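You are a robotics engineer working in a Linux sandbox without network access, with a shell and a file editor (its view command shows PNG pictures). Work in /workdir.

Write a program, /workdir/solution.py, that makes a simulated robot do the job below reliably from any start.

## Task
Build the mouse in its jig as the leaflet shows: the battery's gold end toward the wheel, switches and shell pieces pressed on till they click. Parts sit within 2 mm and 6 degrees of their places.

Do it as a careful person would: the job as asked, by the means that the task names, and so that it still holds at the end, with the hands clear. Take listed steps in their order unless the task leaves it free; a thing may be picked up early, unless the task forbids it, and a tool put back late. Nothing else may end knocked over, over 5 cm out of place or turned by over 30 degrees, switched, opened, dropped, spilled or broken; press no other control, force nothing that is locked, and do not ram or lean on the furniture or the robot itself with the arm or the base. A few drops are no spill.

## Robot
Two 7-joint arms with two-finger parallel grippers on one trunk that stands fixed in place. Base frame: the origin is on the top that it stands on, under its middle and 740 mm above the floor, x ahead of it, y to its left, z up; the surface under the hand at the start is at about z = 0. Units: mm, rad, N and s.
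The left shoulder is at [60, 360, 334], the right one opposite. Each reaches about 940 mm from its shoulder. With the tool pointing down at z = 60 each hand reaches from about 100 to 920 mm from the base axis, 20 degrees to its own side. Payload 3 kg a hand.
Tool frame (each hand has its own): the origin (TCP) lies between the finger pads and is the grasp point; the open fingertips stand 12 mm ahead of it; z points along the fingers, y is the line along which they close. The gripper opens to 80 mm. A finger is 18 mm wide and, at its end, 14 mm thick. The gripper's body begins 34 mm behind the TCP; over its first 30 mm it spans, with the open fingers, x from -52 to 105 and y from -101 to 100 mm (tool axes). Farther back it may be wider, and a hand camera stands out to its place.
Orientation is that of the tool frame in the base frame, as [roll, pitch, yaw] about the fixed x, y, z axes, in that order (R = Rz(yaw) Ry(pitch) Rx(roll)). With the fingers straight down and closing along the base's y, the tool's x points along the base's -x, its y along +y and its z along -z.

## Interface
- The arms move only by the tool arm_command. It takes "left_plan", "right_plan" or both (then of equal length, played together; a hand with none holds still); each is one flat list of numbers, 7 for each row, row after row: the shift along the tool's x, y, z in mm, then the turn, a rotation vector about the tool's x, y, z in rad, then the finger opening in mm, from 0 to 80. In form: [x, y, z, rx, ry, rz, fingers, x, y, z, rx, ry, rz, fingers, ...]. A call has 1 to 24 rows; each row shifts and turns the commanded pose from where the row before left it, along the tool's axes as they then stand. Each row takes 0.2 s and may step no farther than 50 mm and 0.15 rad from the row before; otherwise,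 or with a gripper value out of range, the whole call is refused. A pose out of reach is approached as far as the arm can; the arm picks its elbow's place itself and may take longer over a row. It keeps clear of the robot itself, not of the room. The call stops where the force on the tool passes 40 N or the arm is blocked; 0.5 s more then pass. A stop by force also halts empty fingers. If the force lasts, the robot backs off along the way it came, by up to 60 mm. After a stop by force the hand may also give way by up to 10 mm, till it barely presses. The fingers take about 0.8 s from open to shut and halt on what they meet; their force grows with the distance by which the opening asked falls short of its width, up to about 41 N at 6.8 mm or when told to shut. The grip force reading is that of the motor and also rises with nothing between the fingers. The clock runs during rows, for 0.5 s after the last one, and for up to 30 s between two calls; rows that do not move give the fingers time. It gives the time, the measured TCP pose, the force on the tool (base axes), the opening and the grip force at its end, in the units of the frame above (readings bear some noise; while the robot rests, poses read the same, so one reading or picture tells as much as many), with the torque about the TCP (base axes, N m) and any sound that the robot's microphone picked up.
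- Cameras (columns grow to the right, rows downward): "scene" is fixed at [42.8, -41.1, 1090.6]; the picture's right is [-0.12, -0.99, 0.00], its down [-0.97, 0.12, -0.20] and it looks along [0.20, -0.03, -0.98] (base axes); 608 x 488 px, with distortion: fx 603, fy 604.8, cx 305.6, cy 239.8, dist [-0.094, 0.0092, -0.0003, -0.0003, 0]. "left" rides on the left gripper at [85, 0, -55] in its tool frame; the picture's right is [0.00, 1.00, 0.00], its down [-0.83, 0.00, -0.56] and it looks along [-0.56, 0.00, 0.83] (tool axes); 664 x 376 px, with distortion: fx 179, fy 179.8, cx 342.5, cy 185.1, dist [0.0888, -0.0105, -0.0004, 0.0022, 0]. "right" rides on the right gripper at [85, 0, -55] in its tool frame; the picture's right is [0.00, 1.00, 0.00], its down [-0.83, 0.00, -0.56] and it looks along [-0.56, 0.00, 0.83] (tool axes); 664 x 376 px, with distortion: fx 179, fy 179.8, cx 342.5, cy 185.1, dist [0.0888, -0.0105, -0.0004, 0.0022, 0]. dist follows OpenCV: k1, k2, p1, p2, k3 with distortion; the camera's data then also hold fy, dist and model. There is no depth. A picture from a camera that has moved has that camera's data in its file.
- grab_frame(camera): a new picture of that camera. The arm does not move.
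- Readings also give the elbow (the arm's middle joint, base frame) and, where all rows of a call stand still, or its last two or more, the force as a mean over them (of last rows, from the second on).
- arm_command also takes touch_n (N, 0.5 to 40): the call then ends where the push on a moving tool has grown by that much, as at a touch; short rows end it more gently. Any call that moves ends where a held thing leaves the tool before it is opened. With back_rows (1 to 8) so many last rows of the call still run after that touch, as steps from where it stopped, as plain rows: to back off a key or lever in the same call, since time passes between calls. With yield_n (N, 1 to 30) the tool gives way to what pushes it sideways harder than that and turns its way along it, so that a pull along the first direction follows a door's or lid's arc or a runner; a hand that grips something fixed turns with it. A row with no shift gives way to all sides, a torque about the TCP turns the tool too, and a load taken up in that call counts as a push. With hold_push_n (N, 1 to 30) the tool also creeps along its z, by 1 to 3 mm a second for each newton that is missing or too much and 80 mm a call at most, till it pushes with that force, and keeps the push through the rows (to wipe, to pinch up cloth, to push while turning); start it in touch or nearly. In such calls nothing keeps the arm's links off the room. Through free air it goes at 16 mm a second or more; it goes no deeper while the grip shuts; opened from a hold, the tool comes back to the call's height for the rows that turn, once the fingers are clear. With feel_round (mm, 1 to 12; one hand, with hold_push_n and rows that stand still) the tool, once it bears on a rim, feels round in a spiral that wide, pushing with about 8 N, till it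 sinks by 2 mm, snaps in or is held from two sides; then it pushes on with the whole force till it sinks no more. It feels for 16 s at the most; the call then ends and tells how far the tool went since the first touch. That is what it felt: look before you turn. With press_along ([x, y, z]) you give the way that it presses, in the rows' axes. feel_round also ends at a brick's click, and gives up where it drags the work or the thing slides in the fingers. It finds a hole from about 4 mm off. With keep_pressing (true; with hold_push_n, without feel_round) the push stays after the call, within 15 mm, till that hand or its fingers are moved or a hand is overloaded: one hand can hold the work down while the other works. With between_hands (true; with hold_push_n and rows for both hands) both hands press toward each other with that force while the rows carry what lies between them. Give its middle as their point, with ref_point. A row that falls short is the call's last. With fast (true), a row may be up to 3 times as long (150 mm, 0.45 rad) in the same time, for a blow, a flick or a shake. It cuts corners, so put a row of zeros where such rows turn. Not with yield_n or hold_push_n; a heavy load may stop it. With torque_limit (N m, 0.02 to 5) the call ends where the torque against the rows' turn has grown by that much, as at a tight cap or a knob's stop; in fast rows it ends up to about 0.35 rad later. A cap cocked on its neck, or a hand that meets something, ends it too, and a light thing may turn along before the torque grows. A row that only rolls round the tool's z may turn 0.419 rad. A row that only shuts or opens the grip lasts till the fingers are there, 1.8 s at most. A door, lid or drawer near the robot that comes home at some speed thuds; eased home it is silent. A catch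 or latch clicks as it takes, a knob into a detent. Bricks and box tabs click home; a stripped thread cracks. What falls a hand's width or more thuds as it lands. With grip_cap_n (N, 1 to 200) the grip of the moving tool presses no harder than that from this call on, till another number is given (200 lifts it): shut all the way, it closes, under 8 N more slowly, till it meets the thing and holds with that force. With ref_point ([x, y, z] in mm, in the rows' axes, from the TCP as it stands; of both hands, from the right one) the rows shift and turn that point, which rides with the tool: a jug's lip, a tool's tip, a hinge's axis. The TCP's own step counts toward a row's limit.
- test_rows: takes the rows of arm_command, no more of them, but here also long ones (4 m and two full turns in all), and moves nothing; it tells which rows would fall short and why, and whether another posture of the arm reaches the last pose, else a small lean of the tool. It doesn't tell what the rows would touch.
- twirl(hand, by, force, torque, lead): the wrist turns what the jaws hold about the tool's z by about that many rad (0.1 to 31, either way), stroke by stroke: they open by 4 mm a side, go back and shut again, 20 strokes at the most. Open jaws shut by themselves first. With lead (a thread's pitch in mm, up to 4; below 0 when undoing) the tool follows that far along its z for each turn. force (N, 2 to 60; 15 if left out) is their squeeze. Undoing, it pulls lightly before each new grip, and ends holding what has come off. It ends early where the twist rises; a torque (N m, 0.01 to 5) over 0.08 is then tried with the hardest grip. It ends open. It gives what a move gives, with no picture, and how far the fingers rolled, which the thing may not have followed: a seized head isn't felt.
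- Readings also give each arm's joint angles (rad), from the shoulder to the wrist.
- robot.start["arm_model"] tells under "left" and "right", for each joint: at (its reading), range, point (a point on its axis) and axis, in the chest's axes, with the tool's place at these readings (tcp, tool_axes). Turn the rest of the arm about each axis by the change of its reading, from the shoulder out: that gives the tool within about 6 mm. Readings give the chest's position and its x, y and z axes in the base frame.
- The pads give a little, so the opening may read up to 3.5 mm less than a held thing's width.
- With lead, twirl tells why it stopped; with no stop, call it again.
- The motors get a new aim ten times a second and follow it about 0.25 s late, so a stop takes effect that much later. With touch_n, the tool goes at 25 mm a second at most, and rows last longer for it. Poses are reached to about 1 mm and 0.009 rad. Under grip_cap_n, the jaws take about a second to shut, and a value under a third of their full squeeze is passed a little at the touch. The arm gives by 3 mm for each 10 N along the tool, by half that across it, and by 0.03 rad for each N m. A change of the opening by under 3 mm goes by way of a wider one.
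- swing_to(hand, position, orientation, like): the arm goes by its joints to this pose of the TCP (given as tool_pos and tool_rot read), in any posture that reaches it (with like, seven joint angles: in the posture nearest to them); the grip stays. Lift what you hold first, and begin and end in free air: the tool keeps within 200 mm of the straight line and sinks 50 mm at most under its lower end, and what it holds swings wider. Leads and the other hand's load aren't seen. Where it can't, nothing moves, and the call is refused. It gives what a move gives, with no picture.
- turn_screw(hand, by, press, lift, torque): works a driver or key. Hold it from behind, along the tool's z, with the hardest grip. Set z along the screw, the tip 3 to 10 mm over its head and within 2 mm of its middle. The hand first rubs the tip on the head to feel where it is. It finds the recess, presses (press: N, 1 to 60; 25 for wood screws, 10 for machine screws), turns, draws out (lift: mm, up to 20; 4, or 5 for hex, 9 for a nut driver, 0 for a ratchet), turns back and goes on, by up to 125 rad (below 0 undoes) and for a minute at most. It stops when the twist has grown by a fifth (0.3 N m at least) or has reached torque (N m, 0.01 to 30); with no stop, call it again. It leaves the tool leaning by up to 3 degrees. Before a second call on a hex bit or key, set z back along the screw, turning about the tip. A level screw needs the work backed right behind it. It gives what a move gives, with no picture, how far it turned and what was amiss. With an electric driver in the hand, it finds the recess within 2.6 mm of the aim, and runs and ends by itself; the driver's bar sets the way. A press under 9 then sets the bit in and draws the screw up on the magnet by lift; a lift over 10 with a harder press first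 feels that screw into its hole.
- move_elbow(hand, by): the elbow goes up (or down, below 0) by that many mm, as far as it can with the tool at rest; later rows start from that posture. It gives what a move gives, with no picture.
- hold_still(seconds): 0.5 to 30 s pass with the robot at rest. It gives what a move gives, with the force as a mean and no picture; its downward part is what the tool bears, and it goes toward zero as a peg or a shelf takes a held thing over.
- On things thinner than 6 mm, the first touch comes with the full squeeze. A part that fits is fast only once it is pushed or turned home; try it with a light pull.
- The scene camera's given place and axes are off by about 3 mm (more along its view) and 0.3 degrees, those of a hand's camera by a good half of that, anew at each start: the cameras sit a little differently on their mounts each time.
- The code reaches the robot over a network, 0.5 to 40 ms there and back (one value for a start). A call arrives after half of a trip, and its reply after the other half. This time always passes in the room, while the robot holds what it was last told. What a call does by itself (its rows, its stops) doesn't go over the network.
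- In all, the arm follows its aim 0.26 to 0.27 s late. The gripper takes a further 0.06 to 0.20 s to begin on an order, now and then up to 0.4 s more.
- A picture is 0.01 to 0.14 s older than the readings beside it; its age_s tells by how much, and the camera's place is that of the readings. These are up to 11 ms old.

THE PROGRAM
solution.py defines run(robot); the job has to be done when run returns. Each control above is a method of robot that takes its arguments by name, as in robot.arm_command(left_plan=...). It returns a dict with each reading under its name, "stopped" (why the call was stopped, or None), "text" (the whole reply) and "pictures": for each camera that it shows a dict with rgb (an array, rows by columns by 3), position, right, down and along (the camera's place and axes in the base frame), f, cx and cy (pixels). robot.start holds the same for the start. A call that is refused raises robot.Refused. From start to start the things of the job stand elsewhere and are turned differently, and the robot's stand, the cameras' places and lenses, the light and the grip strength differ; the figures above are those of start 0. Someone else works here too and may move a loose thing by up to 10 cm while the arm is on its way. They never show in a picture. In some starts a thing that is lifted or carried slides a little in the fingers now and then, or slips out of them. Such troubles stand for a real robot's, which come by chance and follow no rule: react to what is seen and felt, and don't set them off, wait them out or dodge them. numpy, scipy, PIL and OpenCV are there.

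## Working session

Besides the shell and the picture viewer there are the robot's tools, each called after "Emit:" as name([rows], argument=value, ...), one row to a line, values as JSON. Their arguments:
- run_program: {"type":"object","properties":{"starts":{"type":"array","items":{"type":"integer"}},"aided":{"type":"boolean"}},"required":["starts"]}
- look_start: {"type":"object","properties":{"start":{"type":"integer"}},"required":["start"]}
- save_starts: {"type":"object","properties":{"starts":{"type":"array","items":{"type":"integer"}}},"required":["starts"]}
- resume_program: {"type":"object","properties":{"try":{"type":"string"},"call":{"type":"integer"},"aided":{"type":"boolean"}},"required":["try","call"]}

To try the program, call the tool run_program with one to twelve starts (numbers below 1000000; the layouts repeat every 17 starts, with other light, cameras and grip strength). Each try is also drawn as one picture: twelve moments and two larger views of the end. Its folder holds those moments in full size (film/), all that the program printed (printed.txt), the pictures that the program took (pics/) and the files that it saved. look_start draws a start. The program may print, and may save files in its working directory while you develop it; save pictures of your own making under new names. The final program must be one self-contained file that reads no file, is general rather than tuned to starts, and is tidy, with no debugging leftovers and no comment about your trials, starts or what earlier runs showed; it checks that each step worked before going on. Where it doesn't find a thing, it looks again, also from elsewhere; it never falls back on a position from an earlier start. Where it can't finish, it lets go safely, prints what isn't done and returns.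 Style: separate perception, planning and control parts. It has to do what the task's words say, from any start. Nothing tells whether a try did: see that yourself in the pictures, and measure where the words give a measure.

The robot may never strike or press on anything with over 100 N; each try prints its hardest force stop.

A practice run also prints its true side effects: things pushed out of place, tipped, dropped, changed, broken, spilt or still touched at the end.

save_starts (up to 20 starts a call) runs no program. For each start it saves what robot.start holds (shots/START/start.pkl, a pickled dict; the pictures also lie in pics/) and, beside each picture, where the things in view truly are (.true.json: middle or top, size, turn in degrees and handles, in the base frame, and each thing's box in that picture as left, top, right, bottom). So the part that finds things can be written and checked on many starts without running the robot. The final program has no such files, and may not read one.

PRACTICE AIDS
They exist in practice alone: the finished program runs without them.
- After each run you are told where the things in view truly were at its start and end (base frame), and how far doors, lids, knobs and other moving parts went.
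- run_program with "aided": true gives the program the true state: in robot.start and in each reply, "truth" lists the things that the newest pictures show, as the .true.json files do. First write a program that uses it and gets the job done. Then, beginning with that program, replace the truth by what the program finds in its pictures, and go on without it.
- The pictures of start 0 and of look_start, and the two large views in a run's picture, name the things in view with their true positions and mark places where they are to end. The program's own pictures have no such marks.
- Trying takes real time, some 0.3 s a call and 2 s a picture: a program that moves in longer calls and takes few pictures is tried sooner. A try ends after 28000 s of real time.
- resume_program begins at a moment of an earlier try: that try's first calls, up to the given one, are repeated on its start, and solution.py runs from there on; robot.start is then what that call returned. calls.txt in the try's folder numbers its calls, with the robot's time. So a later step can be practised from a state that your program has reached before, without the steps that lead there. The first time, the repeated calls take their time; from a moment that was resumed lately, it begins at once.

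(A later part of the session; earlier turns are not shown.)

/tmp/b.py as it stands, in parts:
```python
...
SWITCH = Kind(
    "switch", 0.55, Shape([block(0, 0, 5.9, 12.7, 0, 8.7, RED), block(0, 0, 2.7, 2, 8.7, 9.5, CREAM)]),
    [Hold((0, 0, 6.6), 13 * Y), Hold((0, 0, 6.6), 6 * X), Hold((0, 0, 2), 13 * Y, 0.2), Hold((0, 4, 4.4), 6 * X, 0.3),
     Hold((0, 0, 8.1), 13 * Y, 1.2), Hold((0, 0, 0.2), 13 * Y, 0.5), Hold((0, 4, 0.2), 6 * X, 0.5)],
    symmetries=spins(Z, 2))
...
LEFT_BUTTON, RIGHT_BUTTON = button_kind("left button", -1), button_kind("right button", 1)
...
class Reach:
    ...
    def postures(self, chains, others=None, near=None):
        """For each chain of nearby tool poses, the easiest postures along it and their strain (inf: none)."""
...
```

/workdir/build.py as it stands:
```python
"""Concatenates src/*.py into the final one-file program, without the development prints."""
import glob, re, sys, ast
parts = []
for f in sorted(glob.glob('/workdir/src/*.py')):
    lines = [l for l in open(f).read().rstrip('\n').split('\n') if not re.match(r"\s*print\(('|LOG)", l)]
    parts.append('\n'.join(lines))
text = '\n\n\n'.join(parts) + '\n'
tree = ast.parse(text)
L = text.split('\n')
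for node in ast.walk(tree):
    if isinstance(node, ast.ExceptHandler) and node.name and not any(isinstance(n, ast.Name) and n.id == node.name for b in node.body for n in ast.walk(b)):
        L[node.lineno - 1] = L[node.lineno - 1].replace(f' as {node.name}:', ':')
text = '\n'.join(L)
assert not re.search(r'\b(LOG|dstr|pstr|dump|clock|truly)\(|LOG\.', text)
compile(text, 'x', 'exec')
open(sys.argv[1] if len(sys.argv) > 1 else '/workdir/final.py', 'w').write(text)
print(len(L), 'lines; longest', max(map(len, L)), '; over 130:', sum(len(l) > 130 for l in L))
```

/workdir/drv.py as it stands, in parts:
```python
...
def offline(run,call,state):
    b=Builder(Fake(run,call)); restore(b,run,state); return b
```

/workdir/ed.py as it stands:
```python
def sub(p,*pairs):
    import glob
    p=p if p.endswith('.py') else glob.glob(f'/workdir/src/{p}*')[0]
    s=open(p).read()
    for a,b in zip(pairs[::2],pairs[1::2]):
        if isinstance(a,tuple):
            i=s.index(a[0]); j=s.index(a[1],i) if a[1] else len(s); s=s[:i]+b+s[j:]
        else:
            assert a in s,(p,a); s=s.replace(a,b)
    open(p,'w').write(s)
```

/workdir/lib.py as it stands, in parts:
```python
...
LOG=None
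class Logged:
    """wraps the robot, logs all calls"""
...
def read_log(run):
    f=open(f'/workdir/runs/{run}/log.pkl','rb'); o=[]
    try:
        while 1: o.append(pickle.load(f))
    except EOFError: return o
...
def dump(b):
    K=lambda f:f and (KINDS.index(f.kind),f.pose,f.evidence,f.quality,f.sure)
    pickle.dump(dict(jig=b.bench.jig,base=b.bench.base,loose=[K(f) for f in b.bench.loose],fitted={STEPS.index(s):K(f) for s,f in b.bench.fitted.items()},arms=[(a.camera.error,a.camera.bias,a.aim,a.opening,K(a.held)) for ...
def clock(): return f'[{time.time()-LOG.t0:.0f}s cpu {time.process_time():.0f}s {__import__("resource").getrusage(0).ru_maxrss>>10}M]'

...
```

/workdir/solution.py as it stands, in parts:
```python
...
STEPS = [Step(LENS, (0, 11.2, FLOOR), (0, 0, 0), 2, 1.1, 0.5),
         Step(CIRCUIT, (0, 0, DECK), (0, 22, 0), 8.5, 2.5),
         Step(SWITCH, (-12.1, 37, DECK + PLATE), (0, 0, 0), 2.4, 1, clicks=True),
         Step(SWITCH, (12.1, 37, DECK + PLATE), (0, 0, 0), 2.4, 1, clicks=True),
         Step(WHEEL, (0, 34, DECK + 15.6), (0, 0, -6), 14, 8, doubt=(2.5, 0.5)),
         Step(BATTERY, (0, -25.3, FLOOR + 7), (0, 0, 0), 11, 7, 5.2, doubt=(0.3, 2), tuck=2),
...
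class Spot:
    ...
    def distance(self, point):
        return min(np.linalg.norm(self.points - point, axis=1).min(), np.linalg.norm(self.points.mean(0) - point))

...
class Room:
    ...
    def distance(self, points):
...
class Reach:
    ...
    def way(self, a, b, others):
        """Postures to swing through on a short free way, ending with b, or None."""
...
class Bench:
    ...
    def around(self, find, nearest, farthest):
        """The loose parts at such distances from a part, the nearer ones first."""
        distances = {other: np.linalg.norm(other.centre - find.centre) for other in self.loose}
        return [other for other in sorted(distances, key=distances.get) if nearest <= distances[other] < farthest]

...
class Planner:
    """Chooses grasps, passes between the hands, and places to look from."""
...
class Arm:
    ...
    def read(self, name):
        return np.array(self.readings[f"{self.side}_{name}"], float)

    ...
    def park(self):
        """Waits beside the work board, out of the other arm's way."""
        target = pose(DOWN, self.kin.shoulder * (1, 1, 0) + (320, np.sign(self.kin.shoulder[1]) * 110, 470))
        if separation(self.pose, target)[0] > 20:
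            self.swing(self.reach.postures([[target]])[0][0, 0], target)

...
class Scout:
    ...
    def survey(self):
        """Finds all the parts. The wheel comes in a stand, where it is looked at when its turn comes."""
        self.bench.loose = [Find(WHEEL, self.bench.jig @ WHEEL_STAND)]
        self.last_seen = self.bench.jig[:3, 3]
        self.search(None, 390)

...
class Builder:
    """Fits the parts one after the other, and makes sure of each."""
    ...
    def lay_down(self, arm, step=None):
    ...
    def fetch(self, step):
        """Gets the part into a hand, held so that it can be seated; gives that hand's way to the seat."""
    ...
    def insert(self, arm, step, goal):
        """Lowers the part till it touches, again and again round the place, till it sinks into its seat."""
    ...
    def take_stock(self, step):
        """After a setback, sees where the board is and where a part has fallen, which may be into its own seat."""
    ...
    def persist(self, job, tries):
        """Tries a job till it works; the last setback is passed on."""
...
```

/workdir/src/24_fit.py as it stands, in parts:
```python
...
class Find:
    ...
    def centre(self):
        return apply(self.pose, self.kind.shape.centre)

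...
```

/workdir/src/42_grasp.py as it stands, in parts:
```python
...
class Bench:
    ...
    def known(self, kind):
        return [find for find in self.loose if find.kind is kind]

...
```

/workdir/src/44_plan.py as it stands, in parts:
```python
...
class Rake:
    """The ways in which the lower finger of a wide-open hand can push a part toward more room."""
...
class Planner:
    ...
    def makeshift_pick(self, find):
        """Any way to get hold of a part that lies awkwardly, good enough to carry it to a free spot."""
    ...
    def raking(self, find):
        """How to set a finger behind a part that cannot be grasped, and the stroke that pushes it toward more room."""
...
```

```bash
cd /workdir && awk '/def seat_grasps/{f=1} /def leaning_tools/{f=0} f' src/44_plan.py | sed -n 11,66p; python - <<'E'
from drv import *
L=read_log('051_start202')
for i in range(163,172): print(i+1,L[i][0],np.array(L[i][2]['right_joint angles']) if 'right_joint angles' in L[i][2] else '',L[i][2].get('right_tool_pos'))
print(L[170][2]['text'][:900])
E
```

```text
        chosen, result = least(costs, 160 if step.kind in STEMMED else 90), {}
        for arm in self.arms:
            best = np.full(len(grasps.costs), np.inf)
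            options = self.approaches(arm, [way_to_seat(tool) for tool in tools[chosen]], costs[chosen])
            np.minimum.at(best, number[chosen], [option.cost for option in options])
            result[arm] = Grasps(grasps.poses, grasps.widths, best)
        return result

    def pick_options(self, grasps, without):
        """Of the grasps on a loose part (tool poses here), those with room: their numbers, openings and costs."""
        narrow = self.bench.crowding(grasps.poses, grasps.widths + RELEASE, without) + 0.4
        free = np.flatnonzero(np.isfinite(narrow))
        grasps, narrow = grasps[free], narrow[free]
        wide = self.bench.crowding(grasps.poses, grasps.widths + 2 * RELEASE, without)
        costs = np.minimum(wide, narrow) + grasps.costs + 0.6 * leaning(grasps.poses)
        return free, grasps.widths + RELEASE * (1 + (wide < narrow)), costs

    def picks(self, arm, find, grasps, openings, costs):
        """The best of the options that the arm can come to, as a list of one or none."""
        costs = costs + arm.reach.awkwardness(grasps.poses)
        number, costs = np.tile(np.arange(len(costs)), 2), np.r_[costs, costs + 2]
        ways = np.concatenate(retreats(grasps.poses))
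        tools, order, best = grasps.poses[number], least(costs, 1400), []
        skin = apply(find.pose, find.kind.shape.skin)
        for chosen in np.split(order, range(40, len(order), 40)):
            if best and best[0].cost < costs[chosen[0]] + 0.8:
                break
            for distance in (5, 11, 20, 32):
                hands = shifted(tools[chosen], distance * ways[chosen]), openings[number[chosen]]
                chosen = chosen[np.isfinite(self.bench.crowding(*hands, [find]))
                                & (gaps_to_points(*hands, skin, True) > 0)]
            found = self.approaches(arm, list(map(way_to_grasp, tools[chosen], ways[chosen])), costs[chosen])
            for approach, i in sorted(zip(found, number[chosen]), key=lambda pair: pair[0].cost):
                if approach.cost < (best[0].cost if best else np.inf) and self.bench.way_is_clear(*approach.path[::-1]):
                    lift = shifted(tools[i], 18 * Z)
                    if not self.bench.way_is_clear(tools[i], lift, approach.path[0]):
                        lift = approach.path[1]
                    best = [replace(approach, number=i, width=grasps.widths[i], opening=openings[i], lift=lift)]
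        return best

    def scoops(self, find, grasps):
        """Where a button's tip lies on the ground, only upright fingers that slide along the ground can catch it."""
        if self.bench.ground_gap(apply(find.pose, find.kind.shape.skin[find.kind.shape.skin[:, 1] > 55])).min() > 2.5:
            return grasps
        heights, endwise = self.bench.finger_height(grasps.poses, grasps.widths), grasps.widths > 50
        grasps = replace(grasps, poses=shifted(grasps.poses, -np.outer(endwise * np.clip(heights - 0.3, 0, 4), Z)))
        return replace(grasps, costs=grasps.costs + endwise * (4 * taper(find, grasps) + 20 * leaning(grasps.poses)))

    def pick(self, find, step):
        """The best way to pick a part up to be seated: at once, by the other hand, or after being laid flat."""
        grasps, twins, seats = grasps_of(find.kind), np.array(find.kind.symmetries), self.seat_grasps(step)
        tools = (find.pose @ twins[:, None] @ grasps.poses).reshape(-1, 4, 4)
        downward = np.flatnonzero(tools[:, 2, 2] < -0.5)
        number = downward % len(grasps.costs)
        options = Grasps(levelled(tools[downward]), grasps.widths[number], grasps.costs[number])
        if find.kind in (LEFT_BUTTON, RIGHT_BUTTON):
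164 swing_to [-1.08 -0.63  1.14  2.89 -2.42 -0.25 -2.13] [320.3, -379.4, 145.2]
165 swing_to [-0.35  0.44  1.04  2.9  -2.28 -0.21 -2.46] [65.4, -112.1, 109.9]
166 arm_command [-0.1   0.84  0.93  2.88 -2.63  0.21 -2.1 ] [-5.2, -111.7, 49.8]
167 arm_command [-0.05  0.9   0.89  2.85 -2.65  0.25 -2.1 ] [-10.7, -107.1, 36.7]
168 arm_command [-0.04  0.92  0.88  2.84 -2.65  0.26 -2.1 ] [-12.6, -106.2, 34.7]
169 arm_command [ 0.01  0.98  0.85  2.81 -2.67  0.3  -2.09] [-19.0, -100.9, 20.8]
170 arm_command [-0.12  0.9   0.78  2.85 -2.77  0.21 -2.13] [12.6, -132.8, 21.1]
171 arm_command [-0.24  0.79  0.85  2.91 -2.7   0.13 -2.21] [24.0, -142.6, 48.0]
172 arm_command [-0.24  0.79  0.85  2.91 -2.7   0.13 -2.21] [24.3, -142.5, 48.0]
time: 311.4
left_tool_pos: [380.0, 470.3, 469.8]
left_tool_rot: [3.142, 0.0, -3.141]
left_contact_force: [1.4, -0.7, -0.3]
left_moment: [0.01, 0.07, 0.02]
left_grip_width: 19.0
left_gripper_force: 0.0
left_joint angles: [-0.305, -0.698, -0.017, 2.358, -0.012, 1.48, -0.319]
left_elbow: [-75.3, 317.1, 630.4]
right_tool_pos: [24.0, -142.6, 48.0]
right_tool_rot: [-3.025, -0.544, 2.253]
right_contact_force: [0.1, -0.3, 0.4]
right_moment: [0.02, 0.0, 0.02]
right_grip_width: 80.0
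right_gripper_force: 0.1
right_joint angles: [-0.237, 0.789, 0.853, 2.911, -2.697, 0.127, -2.21]
right_elbow: [330.3, -360.7, 515.9]
right hand out of reach, approached as far as the arm can: row 2 (row 2: the arm would meet the robot's body; short by 6.0 mm and 0.0 rad)
right joints allow a turn about the tool's z of: [0.0, 0.0]
chest position: [-0.0, 0.1, 334.1]
chest axes: [[1.0, -0.0001, 0.0], [0.0001, 1.0, 0.0], [
```

```bash
cd /workdir && cat > t50.py <<'E'
from drv import *
drop=sys.argv[1]=='1'
b=offline('051_start202',162,162)
f=min(b.bench.known(SWITCH),key=lambda f:f.centre[0])
if drop: b.bench.loose.remove(b.bench.known(LEFT_BUTTON)[0])
r=Rake(f,b.bench); print(f.centre,[(int(np.degrees(np.arctan2(w[1],w[0]))),round(float(p),1)) for w,p in zip(r.ways,r.prices)])
for seed in range(int(sys.argv[2])):
    b.planner.random=np.random.default_rng(seed); t=time.time()
    m=b.planner.makeshift_pick(f); t1=time.time(); k=b.planner.raking(f)
    print(seed,'makeshift',m and (m.arm.side,round(m.cost,1),m.postures[-1]),round(t1-t),'rake',k and (k[0].arm.side,round(k[0].cost,1),k[1],k[0].postures[-1]),round(time.time()-t1),flush=True)
E
(timeout 150 python t50.py 0 6 > /tmp/a0 2>&1 & timeout 150 python t50.py 1 6 > /tmp/a1 2>&1; wait); cat /tmp/a0 /tmp/a1
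```

```text
[ 22.11 -81.11   4.42] [(-165, 2.7), (-160, 2.1), (-155, 1.7), (-149, 1.4), (-145, 1.3), (-140, 1.1), (-135, 1.0), (-130, 0.9), (-124, 0.9), (-120, 0.8), (-115, 0.8), (-109, 0.8), (-105, 0.7), (-100, 0.7), (-95, 0.7), (-90, 0.7), (-85, 0.7), (-80, 0.7), (-75, 0.7), (-69, 0.7), (-65, 0.7), (-60, 0.8), (-55, 0.9), (-50, 1.0), (-45, 1.2), (-40, 1.6)]
0 makeshift None 9 rake ('left', np.float64(7.9), array([-34.47, -28.93,   0.  ]), array([ 1.43,  0.51,  0.16,  2.29,  0.46,  0.65, -2.8 ])) 7
1 makeshift None 10 rake ('right', np.float64(8.4), array([ 31.82, -31.82,   0.  ]), array([-0.22,  1.17,  0.81,  2.87, -2.48,  0.46, -2.53])) 6
2 makeshift None 9 rake ('left', np.float64(6.4), array([-43.47, -11.65,   0.  ]), array([ 1.4 ,  0.46,  0.13,  2.36, -0.47,  0.58, -2.85])) 6
3 makeshift None 10 rake ('right', np.float64(10.3), array([ 31.82, -31.82,   0.  ]), array([-0.28,  1.21,  0.82,  2.9 , -2.4 ,  0.54, -2.67])) 7
4 makeshift None 10 rake ('left', np.float64(7.0), array([-43.47, -11.65,   0.  ]), array([ 1.36,  0.48,  0.13,  2.33,  0.03,  0.72, -2.85])) 7
5 makeshift None 9 rake ('right', np.float64(8.3), array([ 25.81, -36.86,   0.  ]), array([-0.22,  1.17,  0.81,  2.87, -2.48,  0.45, -2.56])) 6
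[ 22.11 -81.11   4.42] [(0, 1.4), (5, 1.7), (9, 2.0), (15, 2.6), (-165, 2.7), (-160, 2.1), (-155, 1.7), (-149, 1.4), (-145, 1.3), (-140, 1.1), (-135, 1.0), (-130, 0.9), (-124, 0.9), (-120, 0.8), (-115, 0.8), (-109, 0.8), (-105, 0.7), (-100, 0.7), (-95, 0.7), (-90, 0.7), (-85, 0.7), (-80, 0.7), (-75, 0.7), (-69, 0.7), (-65, 0.7), (-60, 0.7), (-55, 0.7), (-50, 0.7), (-45, 0.7), (-40, 0.8), (-35, 0.8), (-29, 0.8), (-25, 0.9), (-19, 0.9), (-15, 1.0), (-10, 1.1), (-5, 1.2)]
0 makeshift ('left', np.float64(2.6), array([1.37, 0.59, 0.08, 2.18, 0.67, 0.99, 0.42])) 2 rake ('left', np.float64(4.4), array([ 28.93, -34.47,   0.  ]), array([1.4 , 0.55, 0.1 , 2.22, 0.89, 0.92, 0.03])) 5
1 makeshift ('left', np.float64(2.3), array([1.37, 0.59, 0.08, 2.18, 0.68, 0.98, 0.38])) 3 rake ('left', np.float64(4.6), array([ 31.82, -31.82,   0.  ]), array([ 1.54,  0.55, -0.  ,  2.21,  0.88,  0.93,  0.06])) 5
2 makeshift ('left', np.float64(2.4), array([1.38, 0.58, 0.08, 2.18, 0.63, 0.98, 0.42])) 3 rake ('left', np.float64(4.6), array([ 31.82, -31.82,   0.  ]), array([1.43, 0.55, 0.11, 2.21, 0.77, 0.9 , 0.1 ])) 5
3 makeshift ('left', np.float64(2.5), array([1.36, 0.6 , 0.08, 2.17, 0.67, 1.01, 0.32])) 3 rake ('left', np.float64(4.5), array([ 28.93, -34.47,   0.  ]), array([1.41, 0.56, 0.11, 2.2 , 0.83, 0.94, 0.08])) 5
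4 makeshift ('left', np.float64(2.7), array([1.36, 0.59, 0.08, 2.18, 0.7 , 1.01, 0.32])) 3 rake ('left', np.float64(4.4), array([ 31.82, -31.82,   0.  ]), array([1.41, 0.55, 0.11, 2.22, 0.86, 0.92, 0.05])) 5
5 makeshift ('left', np.float64(2.5), array([1.37, 0.59, 0.08, 2.18, 0.66, 1.  , 0.35])) 3 rake ('left', np.float64(4.5), array([ 28.93, -34.47,   0.  ]), array([1.4 , 0.55, 0.1 , 2.23, 0.93, 0.91, 0.02])) 5
```

```bash
cd /workdir && cp -r src src_bak52 && cat > e.py <<'E'
from ed import sub
sub('00','import contextlib\n','import contextlib\nimport copy\n')
sub('44','''        room = np.minimum(bench.room.distance(ends + 80 * Z), 130)
''','''        room = np.minimum(bench.room.distance(ends + 80 * Z), 130) + np.minimum(ends[:, 0], 100)
''',
'''    def raking(self, find):
''','''    def is_hemmed_in(self, find, others):
        """Whether a part could be grasped if these others were out of the way."""
        bench = copy.copy(self.bench)
        bench.loose = [part for part in bench.loose if part not in others]
        return bool(others) and Planner(bench, self.arms).makeshift_pick(find) is not None

    def raking(self, find):
''')
sub('62','''        if any(map(self.relocate, neighbours)):
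            return
''','''        if any(map(self.relocate, neighbours)):
            return
        farther = self.bench.around(find, 45, 110)
        if self.planner.is_hemmed_in(find, farther) and any(map(self.relocate, farther)):
            return
''','elif not any(map(self.relocate, self.bench.around(find, 45, 110))):','elif not any(map(self.relocate, farther)):')
E
python e.py; cat > t51.py <<'E'
from drv import *
b=offline('051_start202',162,162)
f=min(b.bench.known(SWITCH),key=lambda f:f.centre[0]); o=b.bench.around(f,45,110)
print([(x.kind.name,x.centre) for x in o],b.planner.is_hemmed_in(f,o),len(b.bench.loose))
m=b.planner.makeshift_pick(o[0]); print(m and (m.arm.side,m.cost,m.width))
E
(python t51.py > /tmp/a1 2>&1 & timeout 100 python t50.py 0 1 > /tmp/a0 2>&1; wait); cat /tmp/a0 /tmp/a1; cat > dev_t.py <<'E'
import sys; sys.path.insert(0,'/workdir')
from drv import *
def trials(b):
    b.persist(b.scout.find_board,3); b.scout.survey()
    f=min(b.bench.known(SWITCH),key=lambda f:f.centre[0]); b.bench.loose.remove(f); b.bench.loose.append(f)
    def get(step):
        print(lib.LOG.n,step.kind.name,dump(b),clock())
        if b.unsettled: b.take_stock(step)
        a=b.fetch(step); print('  READY',lib.LOG.n); b.lay_down(a.arm); a.arm.park()
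    b.persist(lambda:get(STEPS[2]),6)
def run(robot):
    out=sys.stdout; sys.stdout=open('out.txt','w',1)
    L=Logged(robot); L.limit=290
    try: trials(Builder(L))
    except Exception: traceback.print_exc(file=sys.stdout)
    print(lib.LOG.n,clock()); sys.stdout=out
    L=open('out.txt').readlines(); print(''.join([l[:110].rstrip()+'\n' for l in L if '!!' in l or 'laid' in l or 'grasp' in l or 'REFUSED' in l][-16:]+L[-2:]))
E
cp dev_t.py solution.py
```

```text
[ 22.11 -81.11   4.42] [(5, 0.7), (9, 0.7), (15, 0.7), (19, 0.7), (25, 0.8), (29, 0.8), (35, 0.9), (40, 1.1), (45, 1.4), (50, 2.1), (-124, 3.7), (-120, 2.2), (-115, 1.6), (-109, 1.2), (-105, 1.0), (-100, 0.9), (-95, 0.8), (-90, 0.7), (-85, 0.6), (-80, 0.6), (-75, 0.5), (-69, 0.5), (-65, 0.5), (-60, 0.5), (-55, 0.5), (-50, 0.5), (-45, 0.5), (-40, 0.6)]
0 makeshift None 9 rake ('left', np.float64(5.6), array([40.78, 19.02,  0.  ]), array([ 1.42,  0.52,  0.21,  2.26,  0.7 ,  0.63, -3.01])) 5
[('left button', array([ 88.77, -93.57,   7.81]))] True 11
('left', np.float64(0.5074832090905729), np.float32(59.53197))
```

Emit:
run_program(starts=[15570,219,236,253,270,134], aided=true)

```text
start 15570: the program ran to its end; ended at 269 s after 153 calls; force stops 0; side effects: none; picture: runs/053_start15570/film.png
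truly, at the start (base frame, mm): sensor lens middle [394.0, -76.0, 20.0], turned -155.0 degrees; mouse circuit board middle [408.0, -145.0, 21.0], turned -93.0 degrees; steel weight middle [340.0, -233.0, 19.0], turned 135.0 degrees; steel weight middle [141.0, 27.0, 19.0], turned -178.0 degrees; scroll wheel middle [255.0, 50.0, 26.0], turned -90.0 degrees; mouse battery middle [423.0, 12.0, 19.0], turned 80.0 degrees; red microswitch middle [409.0, 47.0, 17.0], turned -156.0 degrees; red microswitch middle [22.0, -81.0, 5.0], turned 61.0 degrees; nose strip middle [371.0, 37.0, 16.0], turned -29.0 degrees; orange speed key middle [156.0, -28.0, 16.0], turned -23.0 degrees; left mouse button middle [89.0, -94.0, 8.0], turned 100.0 degrees; right mouse button middle [265.0, -98.0, 20.0], turned -5.0 degrees; teal palm cover middle [361.0, 167.0, 28.0], turned 41.0 degrees; mouse leaflet middle [575.0, -35.0, 133.0], turned -90.0 degrees; brown work board middle [300.0, -35.0, 15.0], turned -90.0 degrees; grey mouse base middle [250.0, -35.0, 19.0], turned -90.0 degrees
truly, at the end (base frame, mm): sensor lens middle [394.0, -76.0, 20.0], turned -155.0 degrees; mouse circuit board middle [408.0, -145.0, 21.0], turned -93.0 degrees; steel weight middle [340.0, -233.0, 19.0], turned 135.0 degrees; steel weight middle [141.0, 27.0, 19.0], turned -178.0 degrees; scroll wheel middle [255.0, 50.0, 26.0], turned -90.0 degrees; mouse battery middle [423.0, 12.0, 19.0], turned 80.0 degrees; red microswitch middle [409.0, 47.0, 17.0], turned -156.0 degrees; red microswitch middle [320.0, 25.0, 17.0], turned 105.0 degrees; nose strip middle [371.0, 37.0, 16.0], turned -29.0 degrees; orange speed key middle [156.0, -28.0, 16.0], turned -23.0 degrees; left mouse button middle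 [361.0, -25.0, 20.0], turned 157.0 degrees; right mouse button middle [265.0, -98.0, 20.0], turned -5.0 degrees; teal palm cover middle [361.0, 167.0, 28.0], turned 41.0 degrees
  REFUSED 95 swing_to left [  62.52 -119.1    75.34]
  grasp left [-0.16  0.59 -0.37] [-0.1 -0.2 -0.1] width 58.7 of 59.5 [ 0.7 -0.3  0.6] 0
  laid 124 [361. -24.  20.] [ 1.07  0.35 -1.27] [ 0.2  0.  -0.1] [ 0.94 -0.13 -0.31]
  grasp left [-0.32  0.22  0.12] [-0.   0.  -0.2] width 5.4 of 5.9 [ 0.1  0.1 -0.2] 0
  laid 147 [321.  25.  16.] [ 0.86 -0.51 -1.43] [-0.  -0.  -0.1] [-0.   -0.02  1.  ]
  laid 147 [321.  25.  16.] [ 0.86 -0.51 -1.43] [-0.  -0.  -0.1] [-0.   -0.02  1.  ]
152 [384s cpu 83s 420M]

start 219: the program ran to its end; ended at 418 s after 251 calls; force stops 0; side effects: none; picture: runs/053_start219/film.png
truly, at the start (base frame, mm): sensor lens middle [394.0, -76.0, 20.0], turned -156.0 degrees; mouse circuit board middle [408.0, -145.0, 21.0], turned -93.0 degrees; steel weight middle [340.0, -233.0, 19.0], turned 135.0 degrees; scroll wheel middle [255.0, 50.0, 26.0], turned -90.0 degrees; mouse battery middle [423.0, 12.0, 19.0], turned 80.0 degrees; nose strip middle [371.0, 37.0, 16.0], turned -29.0 degrees; left mouse button middle [89.0, -94.0, 8.0], turned 100.0 degrees; right mouse button middle [265.0, -98.0, 20.0], turned -5.0 degrees; teal palm cover middle [361.0, 167.0, 28.0], turned 41.0 degrees; mouse leaflet middle [575.0, -35.0, 133.0], turned -90.0 degrees; brown work board middle [300.0, -35.0, 15.0], turned -90.0 degrees
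truly, at the end (base frame, mm): sensor lens middle [394.0, -76.0, 20.0], turned -156.0 degrees; mouse circuit board middle [408.0, -145.0, 21.0], turned -93.0 degrees; steel weight middle [340.0, -233.0, 19.0], turned 135.0 degrees; steel weight middle [141.0, 27.0, 19.0], turned -178.0 degrees; scroll wheel middle [255.0, 50.0, 26.0], turned -90.0 degrees; mouse battery middle [423.0, 12.0, 19.0], turned 80.0 degrees; red microswitch middle [409.0, 47.0, 17.0], turned -156.0 degrees; red microswitch middle [321.0, 24.0, 17.0], turned 90.0 degrees; nose strip middle [371.0, 37.0, 16.0], turned -29.0 degrees; orange speed key middle [156.0, -28.0, 16.0], turned -23.0 degrees; left mouse button middle [359.0, -25.0, 20.0], turned 157.0 degrees; right mouse button middle [265.0, -98.0, 20.0], turned -5.0 degrees; teal palm cover middle [361.0, 167.0, 28.0], turned 41.0 degrees
  grasp left [-0.29  0.05 -0.15] [-0.   0.2 -0.1] width 59.0 of 59.5 [-0.2 -0.1  0.5] 0
  laid 220 [358. -25.  20.] [-1.76  0.48 -0.99] [-0.   0.   0.1] [ 0.94 -0.15 -0.3 ]
  grasp left [ 0.15 -0.1  -0.14] [ 0.1 -0.2  0. ] width 5.4 of 5.9 [-0.3  0.6  0.5] 0
  laid 246 [320.  24.  16.] [ 0.19 -0.87 -1.71] [ 0.  -0.  -0.1] [0.   0.03 1.  ]
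  laid 246 [320.  24.  16.] [ 0.19 -0.87 -1.71] [ 0.  -0.  -0.1] [0.   0.03 1.  ]
251 [471s cpu 101s 574M]

start 236: the program ran to its end; ended at 343 s after 176 calls; force stops 0; side effects: none; picture: runs/053_start236/film.png
truly, at the start (base frame, mm): sensor lens middle [394.0, -76.0, 20.0], turned -155.0 degrees; mouse circuit board middle [408.0, -145.0, 21.0], turned -93.0 degrees; steel weight middle [340.0, -233.0, 19.0], turned 135.0 degrees; steel weight middle [141.0, 27.0, 19.0], turned -178.0 degrees; scroll wheel middle [255.0, 50.0, 26.0], turned -90.0 degrees; mouse battery middle [423.0, 12.0, 19.0], turned 80.0 degrees; red microswitch middle [409.0, 47.0, 17.0], turned -156.0 degrees; red microswitch middle [22.0, -81.0, 5.0], turned 61.0 degrees; nose strip middle [371.0, 37.0, 16.0], turned -29.0 degrees; orange speed key middle [156.0, -28.0, 16.0], turned -23.0 degrees; left mouse button middle [89.0, -94.0, 8.0], turned 100.0 degrees; right mouse button middle [265.0, -98.0, 20.0], turned -5.0 degrees; teal palm cover middle [361.0, 167.0, 28.0], turned 41.0 degrees; mouse leaflet middle [575.0, -35.0, 133.0], turned -90.0 degrees; brown work board middle [300.0, -35.0, 15.0], turned -90.0 degrees; grey mouse base middle [250.0, -35.0, 19.0], turned -90.0 degrees
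truly, at the end (base frame, mm): sensor lens middle [394.0, -76.0, 20.0], turned -155.0 degrees; mouse circuit board middle [408.0, -145.0, 21.0], turned -93.0 degrees; steel weight middle [260.0, -264.0, 19.0], turned 146.0 degrees; steel weight middle [141.0, 27.0, 19.0], turned -178.0 degrees; scroll wheel middle [255.0, 50.0, 26.0], turned -90.0 degrees; mouse battery middle [423.0, 12.0, 19.0], turned 80.0 degrees; red microswitch middle [409.0, 47.0, 17.0], turned -156.0 degrees; red microswitch middle [321.0, 25.0, 17.0], turned 120.0 degrees; nose strip middle [371.0, 37.0, 16.0], turned -29.0 degrees; orange speed key middle [156.0, -28.0, 16.0], turned -23.0 degrees; left mouse button middle [360.0, -25.0, 20.0], turned 156.0 degrees; right mouse button middle [265.0, -98.0, 20.0], turned -5.0 degrees; teal palm cover middle [361.0, 167.0, 28.0], turned 41.0 degrees
  grasp left [0.15 0.23 0.12] [0.1 0.1 0.1] width 58.7 of 59.5 [-0.6 -0.2  0.1] 0
  laid 148 [359. -24.  21.] [-0.88  0.71 -0.27] [ 0.  -0.1 -0.1] [ 0.94 -0.14 -0.3 ]
  grasp left [-0.2   0.49  0.32] [ 0.  -0.1  0.1] width 5.5 of 5.9 [0.3 0.7 0. ] 0
  laid 171 [321.  25.  17.] [ 0.5  -0.15 -0.9 ] [-0.1  0.2  0. ] [-0.   -0.06  1.  ]
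  laid 171 [321.  25.  17.] [ 0.5  -0.15 -0.9 ] [-0.1  0.2  0. ] [-0.   -0.06  1.  ]
176 [486s cpu 129s 442M]

start 253: the program ran to its end; ended at 301 s after 172 calls; force stops 0; side effects: none; picture: runs/053_start253/film.png
truly, at the start (base frame, mm): sensor lens middle [394.0, -76.0, 20.0], turned -155.0 degrees; mouse circuit board middle [408.0, -145.0, 21.0], turned -93.0 degrees; steel weight middle [340.0, -233.0, 19.0], turned 135.0 degrees; steel weight middle [141.0, 27.0, 19.0], turned -178.0 degrees; scroll wheel middle [255.0, 50.0, 26.0], turned -90.0 degrees; mouse battery middle [423.0, 12.0, 19.0], turned 80.0 degrees; red microswitch middle [409.0, 47.0, 17.0], turned -156.0 degrees; nose strip middle [371.0, 37.0, 16.0], turned -29.0 degrees; left mouse button middle [89.0, -94.0, 8.0], turned 100.0 degrees; right mouse button middle [265.0, -98.0, 20.0], turned -5.0 degrees; teal palm cover middle [361.0, 167.0, 28.0], turned 41.0 degrees; mouse leaflet middle [575.0, -35.0, 133.0], turned -90.0 degrees; brown work board middle [300.0, -35.0, 15.0], turned -90.0 degrees; grey mouse base middle [250.0, -35.0, 19.0], turned -90.0 degrees
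truly, at the end (base frame, mm): sensor lens middle [394.0, -76.0, 20.0], turned -155.0 degrees; mouse circuit board middle [408.0, -145.0, 21.0], turned -93.0 degrees; steel weight middle [340.0, -233.0, 19.0], turned 135.0 degrees; steel weight middle [141.0, 27.0, 19.0], turned -178.0 degrees; scroll wheel middle [255.0, 50.0, 26.0], turned -90.0 degrees; mouse battery middle [423.0, 12.0, 19.0], turned 80.0 degrees; red microswitch middle [320.0, 25.0, 17.0], turned 150.0 degrees; nose strip middle [371.0, 37.0, 16.0], turned -29.0 degrees; orange speed key middle [156.0, -28.0, 16.0], turned -23.0 degrees; left mouse button middle [361.0, -26.0, 20.0], turned 156.0 degrees; right mouse button middle [265.0, -98.0, 20.0], turned -5.0 degrees; teal palm cover middle [361.0, 167.0, 28.0], turned 41.0 degrees
  grasp left [-0.1  -0.31 -0.07] [ 0. -0.  0.] width 58.8 of 59.5 [ 0.9 -0.3  0.7] 0
  laid 125 [361. -26.  20.] [ 0.53 -1.04 -0.58] [-0.1 -0.1  0. ] [ 0.94 -0.14 -0.3 ]
!! 140 it is no longer where it was seen
  grasp right [-0.43  0.36  0.05] [-0.1  0.  -0. ] width 5.5 of 5.9 [-0.1  0.   0.7] 0
  laid 167 [320.  25.  16.] [ 0.07  0.09 -1.78] [-0.  -0.   0.2] [ 0.   -0.01  1.  ]
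  laid 167 [320.  25.  16.] [ 0.07  0.09 -1.78] [-0.  -0.   0.2] [ 0.   -0.01  1.  ]
172 [421s cpu 86s 424M]

start 270: the program ran to its end; ended at 279 s after 158 calls; force stops 0; side effects: none; picture: runs/053_start270/film.png
truly, at the start (base frame, mm): mouse circuit board middle [408.0, -145.0, 21.0], turned -93.0 degrees; mouse battery middle [423.0, 12.0, 19.0], turned 80.0 degrees; red microswitch middle [409.0, 47.0, 17.0], turned -156.0 degrees; left mouse button middle [89.0, -94.0, 8.0], turned 100.0 degrees; right mouse button middle [265.0, -98.0, 20.0], turned -5.0 degrees; teal palm cover middle [361.0, 167.0, 28.0], turned 41.0 degrees; mouse leaflet middle [575.0, -35.0, 133.0], turned -90.0 degrees
truly, at the end (base frame, mm): sensor lens middle [394.0, -76.0, 20.0], turned -156.0 degrees; mouse circuit board middle [408.0, -145.0, 21.0], turned -93.0 degrees; steel weight middle [340.0, -233.0, 19.0], turned 135.0 degrees; steel weight middle [141.0, 27.0, 19.0], turned -178.0 degrees; scroll wheel middle [255.0, 50.0, 26.0], turned -90.0 degrees; mouse battery middle [423.0, 12.0, 19.0], turned 80.0 degrees; red microswitch middle [409.0, 47.0, 17.0], turned -156.0 degrees; red microswitch middle [321.0, 25.0, 17.0], turned 120.0 degrees; nose strip middle [371.0, 37.0, 16.0], turned -29.0 degrees; orange speed key middle [156.0, -28.0, 16.0], turned -23.0 degrees; left mouse button middle [360.0, -25.0, 20.0], turned 157.0 degrees; right mouse button middle [265.0, -98.0, 20.0], turned -5.0 degrees; teal palm cover middle [361.0, 167.0, 28.0], turned 41.0 degrees
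  grasp left [-0.36 -0.45 -0.15] [ 0.   0.1 -0. ] width 58.8 of 59.5 [ 0.1  0.  -0.4] 0
  laid 130 [360. -24.  20.] [-0.17  0.48 -1.06] [ 0.1  0.2 -0.1] [ 0.94 -0.14 -0.3 ]
  grasp left [-0.08 -0.05 -0.31] [ 0.1 -0.2  0.2] width 5.5 of 5.9 [ 0.  -0.4 -0.5] 0
  laid 153 [321.  25.  17.] [ 1.04  0.22 -1.23] [-0.1 -0.2  0.1] [0.01 0.03 1.  ]
  laid 153 [321.  25.  17.] [ 1.04  0.22 -1.23] [-0.1 -0.2  0.1] [0.01 0.03 1.  ]
158 [367s cpu 81s 411M]

start 134: the program ran to its end; ended at 277 s after 152 calls; force stops 0; side effects: none; picture: runs/053_start134/film.png
truly, at the start (base frame, mm): sensor lens middle [394.0, -76.0, 20.0], turned -156.0 degrees; mouse circuit board middle [408.0, -145.0, 21.0], turned -93.0 degrees; steel weight middle [340.0, -233.0, 19.0], turned 135.0 degrees; steel weight middle [141.0, 27.0, 19.0], turned -178.0 degrees; scroll wheel middle [255.0, 50.0, 26.0], turned -90.0 degrees; mouse battery middle [423.0, 12.0, 19.0], turned 80.0 degrees; red microswitch middle [409.0, 47.0, 17.0], turned -156.0 degrees; nose strip middle [371.0, 37.0, 16.0], turned -29.0 degrees; left mouse button middle [89.0, -94.0, 8.0], turned 100.0 degrees; right mouse button middle [265.0, -98.0, 20.0], turned -5.0 degrees; teal palm cover middle [361.0, 167.0, 28.0], turned 41.0 degrees; mouse leaflet middle [575.0, -35.0, 133.0], turned -90.0 degrees
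truly, at the end (base frame, mm): sensor lens middle [394.0, -76.0, 20.0], turned -156.0 degrees; mouse circuit board middle [408.0, -145.0, 21.0], turned -93.0 degrees; steel weight middle [340.0, -233.0, 19.0], turned 135.0 degrees; steel weight middle [141.0, 27.0, 19.0], turned -178.0 degrees; scroll wheel middle [255.0, 50.0, 26.0], turned -90.0 degrees; mouse battery middle [423.0, 12.0, 19.0], turned 80.0 degrees; red microswitch middle [409.0, 47.0, 17.0], turned -156.0 degrees; red microswitch middle [320.0, 25.0, 17.0], turned 120.0 degrees; nose strip middle [371.0, 37.0, 16.0], turned -29.0 degrees; orange speed key middle [156.0, -28.0, 16.0], turned -23.0 degrees; left mouse button middle [361.0, -25.0, 20.0], turned 156.0 degrees; right mouse button middle [265.0, -98.0, 20.0], turned -5.0 degrees; teal palm cover middle [361.0, 167.0, 28.0], turned 41.0 degrees
  grasp left [ 0.19 -0.02 -0.6 ] [ 0.2 -0.1 -0. ] width 58.5 of 59.5 [ 0.9 -1.1  0.9] 0
  laid 124 [361. -25.  20.] [ 0.91 -0.15 -1.42] [-0.  -0.1 -0.1] [ 0.95 -0.13 -0.29]
  grasp left [-0.03  0.19 -0.23] [-0.2  0.1 -0.1] width 5.0 of 5.9 [-0.9 -0.2  1.1] 0
  laid 147 [320.  25.  17.] [ 0.26  0.5  -0.54] [-0.1 -0.  -0.1] [-0.    0.05  1.  ]
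  laid 147 [320.  25.  17.] [ 0.26  0.5  -0.54] [-0.1 -0.  -0.1] [-0.    0.05  1.  ]
152 [393s cpu 87s 434M]
```

```bash
cd /workdir && python build.py solution.py && python lint.py solution.py 120; cp solution.py built_054.py; wc -l solution.py; python -c "import ast;ast.parse(open('solution.py').read())"; diff built_052.py solution.py
```

```text
3108 lines; longest 120 ; over 130: 0
0 over 120
3107 solution.py
3a4
> import copy
1903c1904
<         room = np.minimum(bench.room.distance(ends + 80 * Z), 130)
---
>         room = np.minimum(bench.room.distance(ends + 80 * Z), 130) + np.minimum(ends[:, 0], 100)
2088a2090,2095
>     def is_hemmed_in(self, find, others):
>         """Whether a part could be grasped if these others were out of the way."""
>         bench = copy.copy(self.bench)
>         bench.loose = [part for part in bench.loose if part not in others]
>         return bool(others) and Planner(bench, self.arms).makeshift_pick(find) is not None
> 
2868a2876,2878
>         farther = self.bench.around(find, 45, 110)
>         if self.planner.is_hemmed_in(find, farther) and any(map(self.relocate, farther)):
>             return
2872c2882
<         elif not any(map(self.relocate, self.bench.around(find, 45, 110))):
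---
>         elif not any(map(self.relocate, farther)):
```

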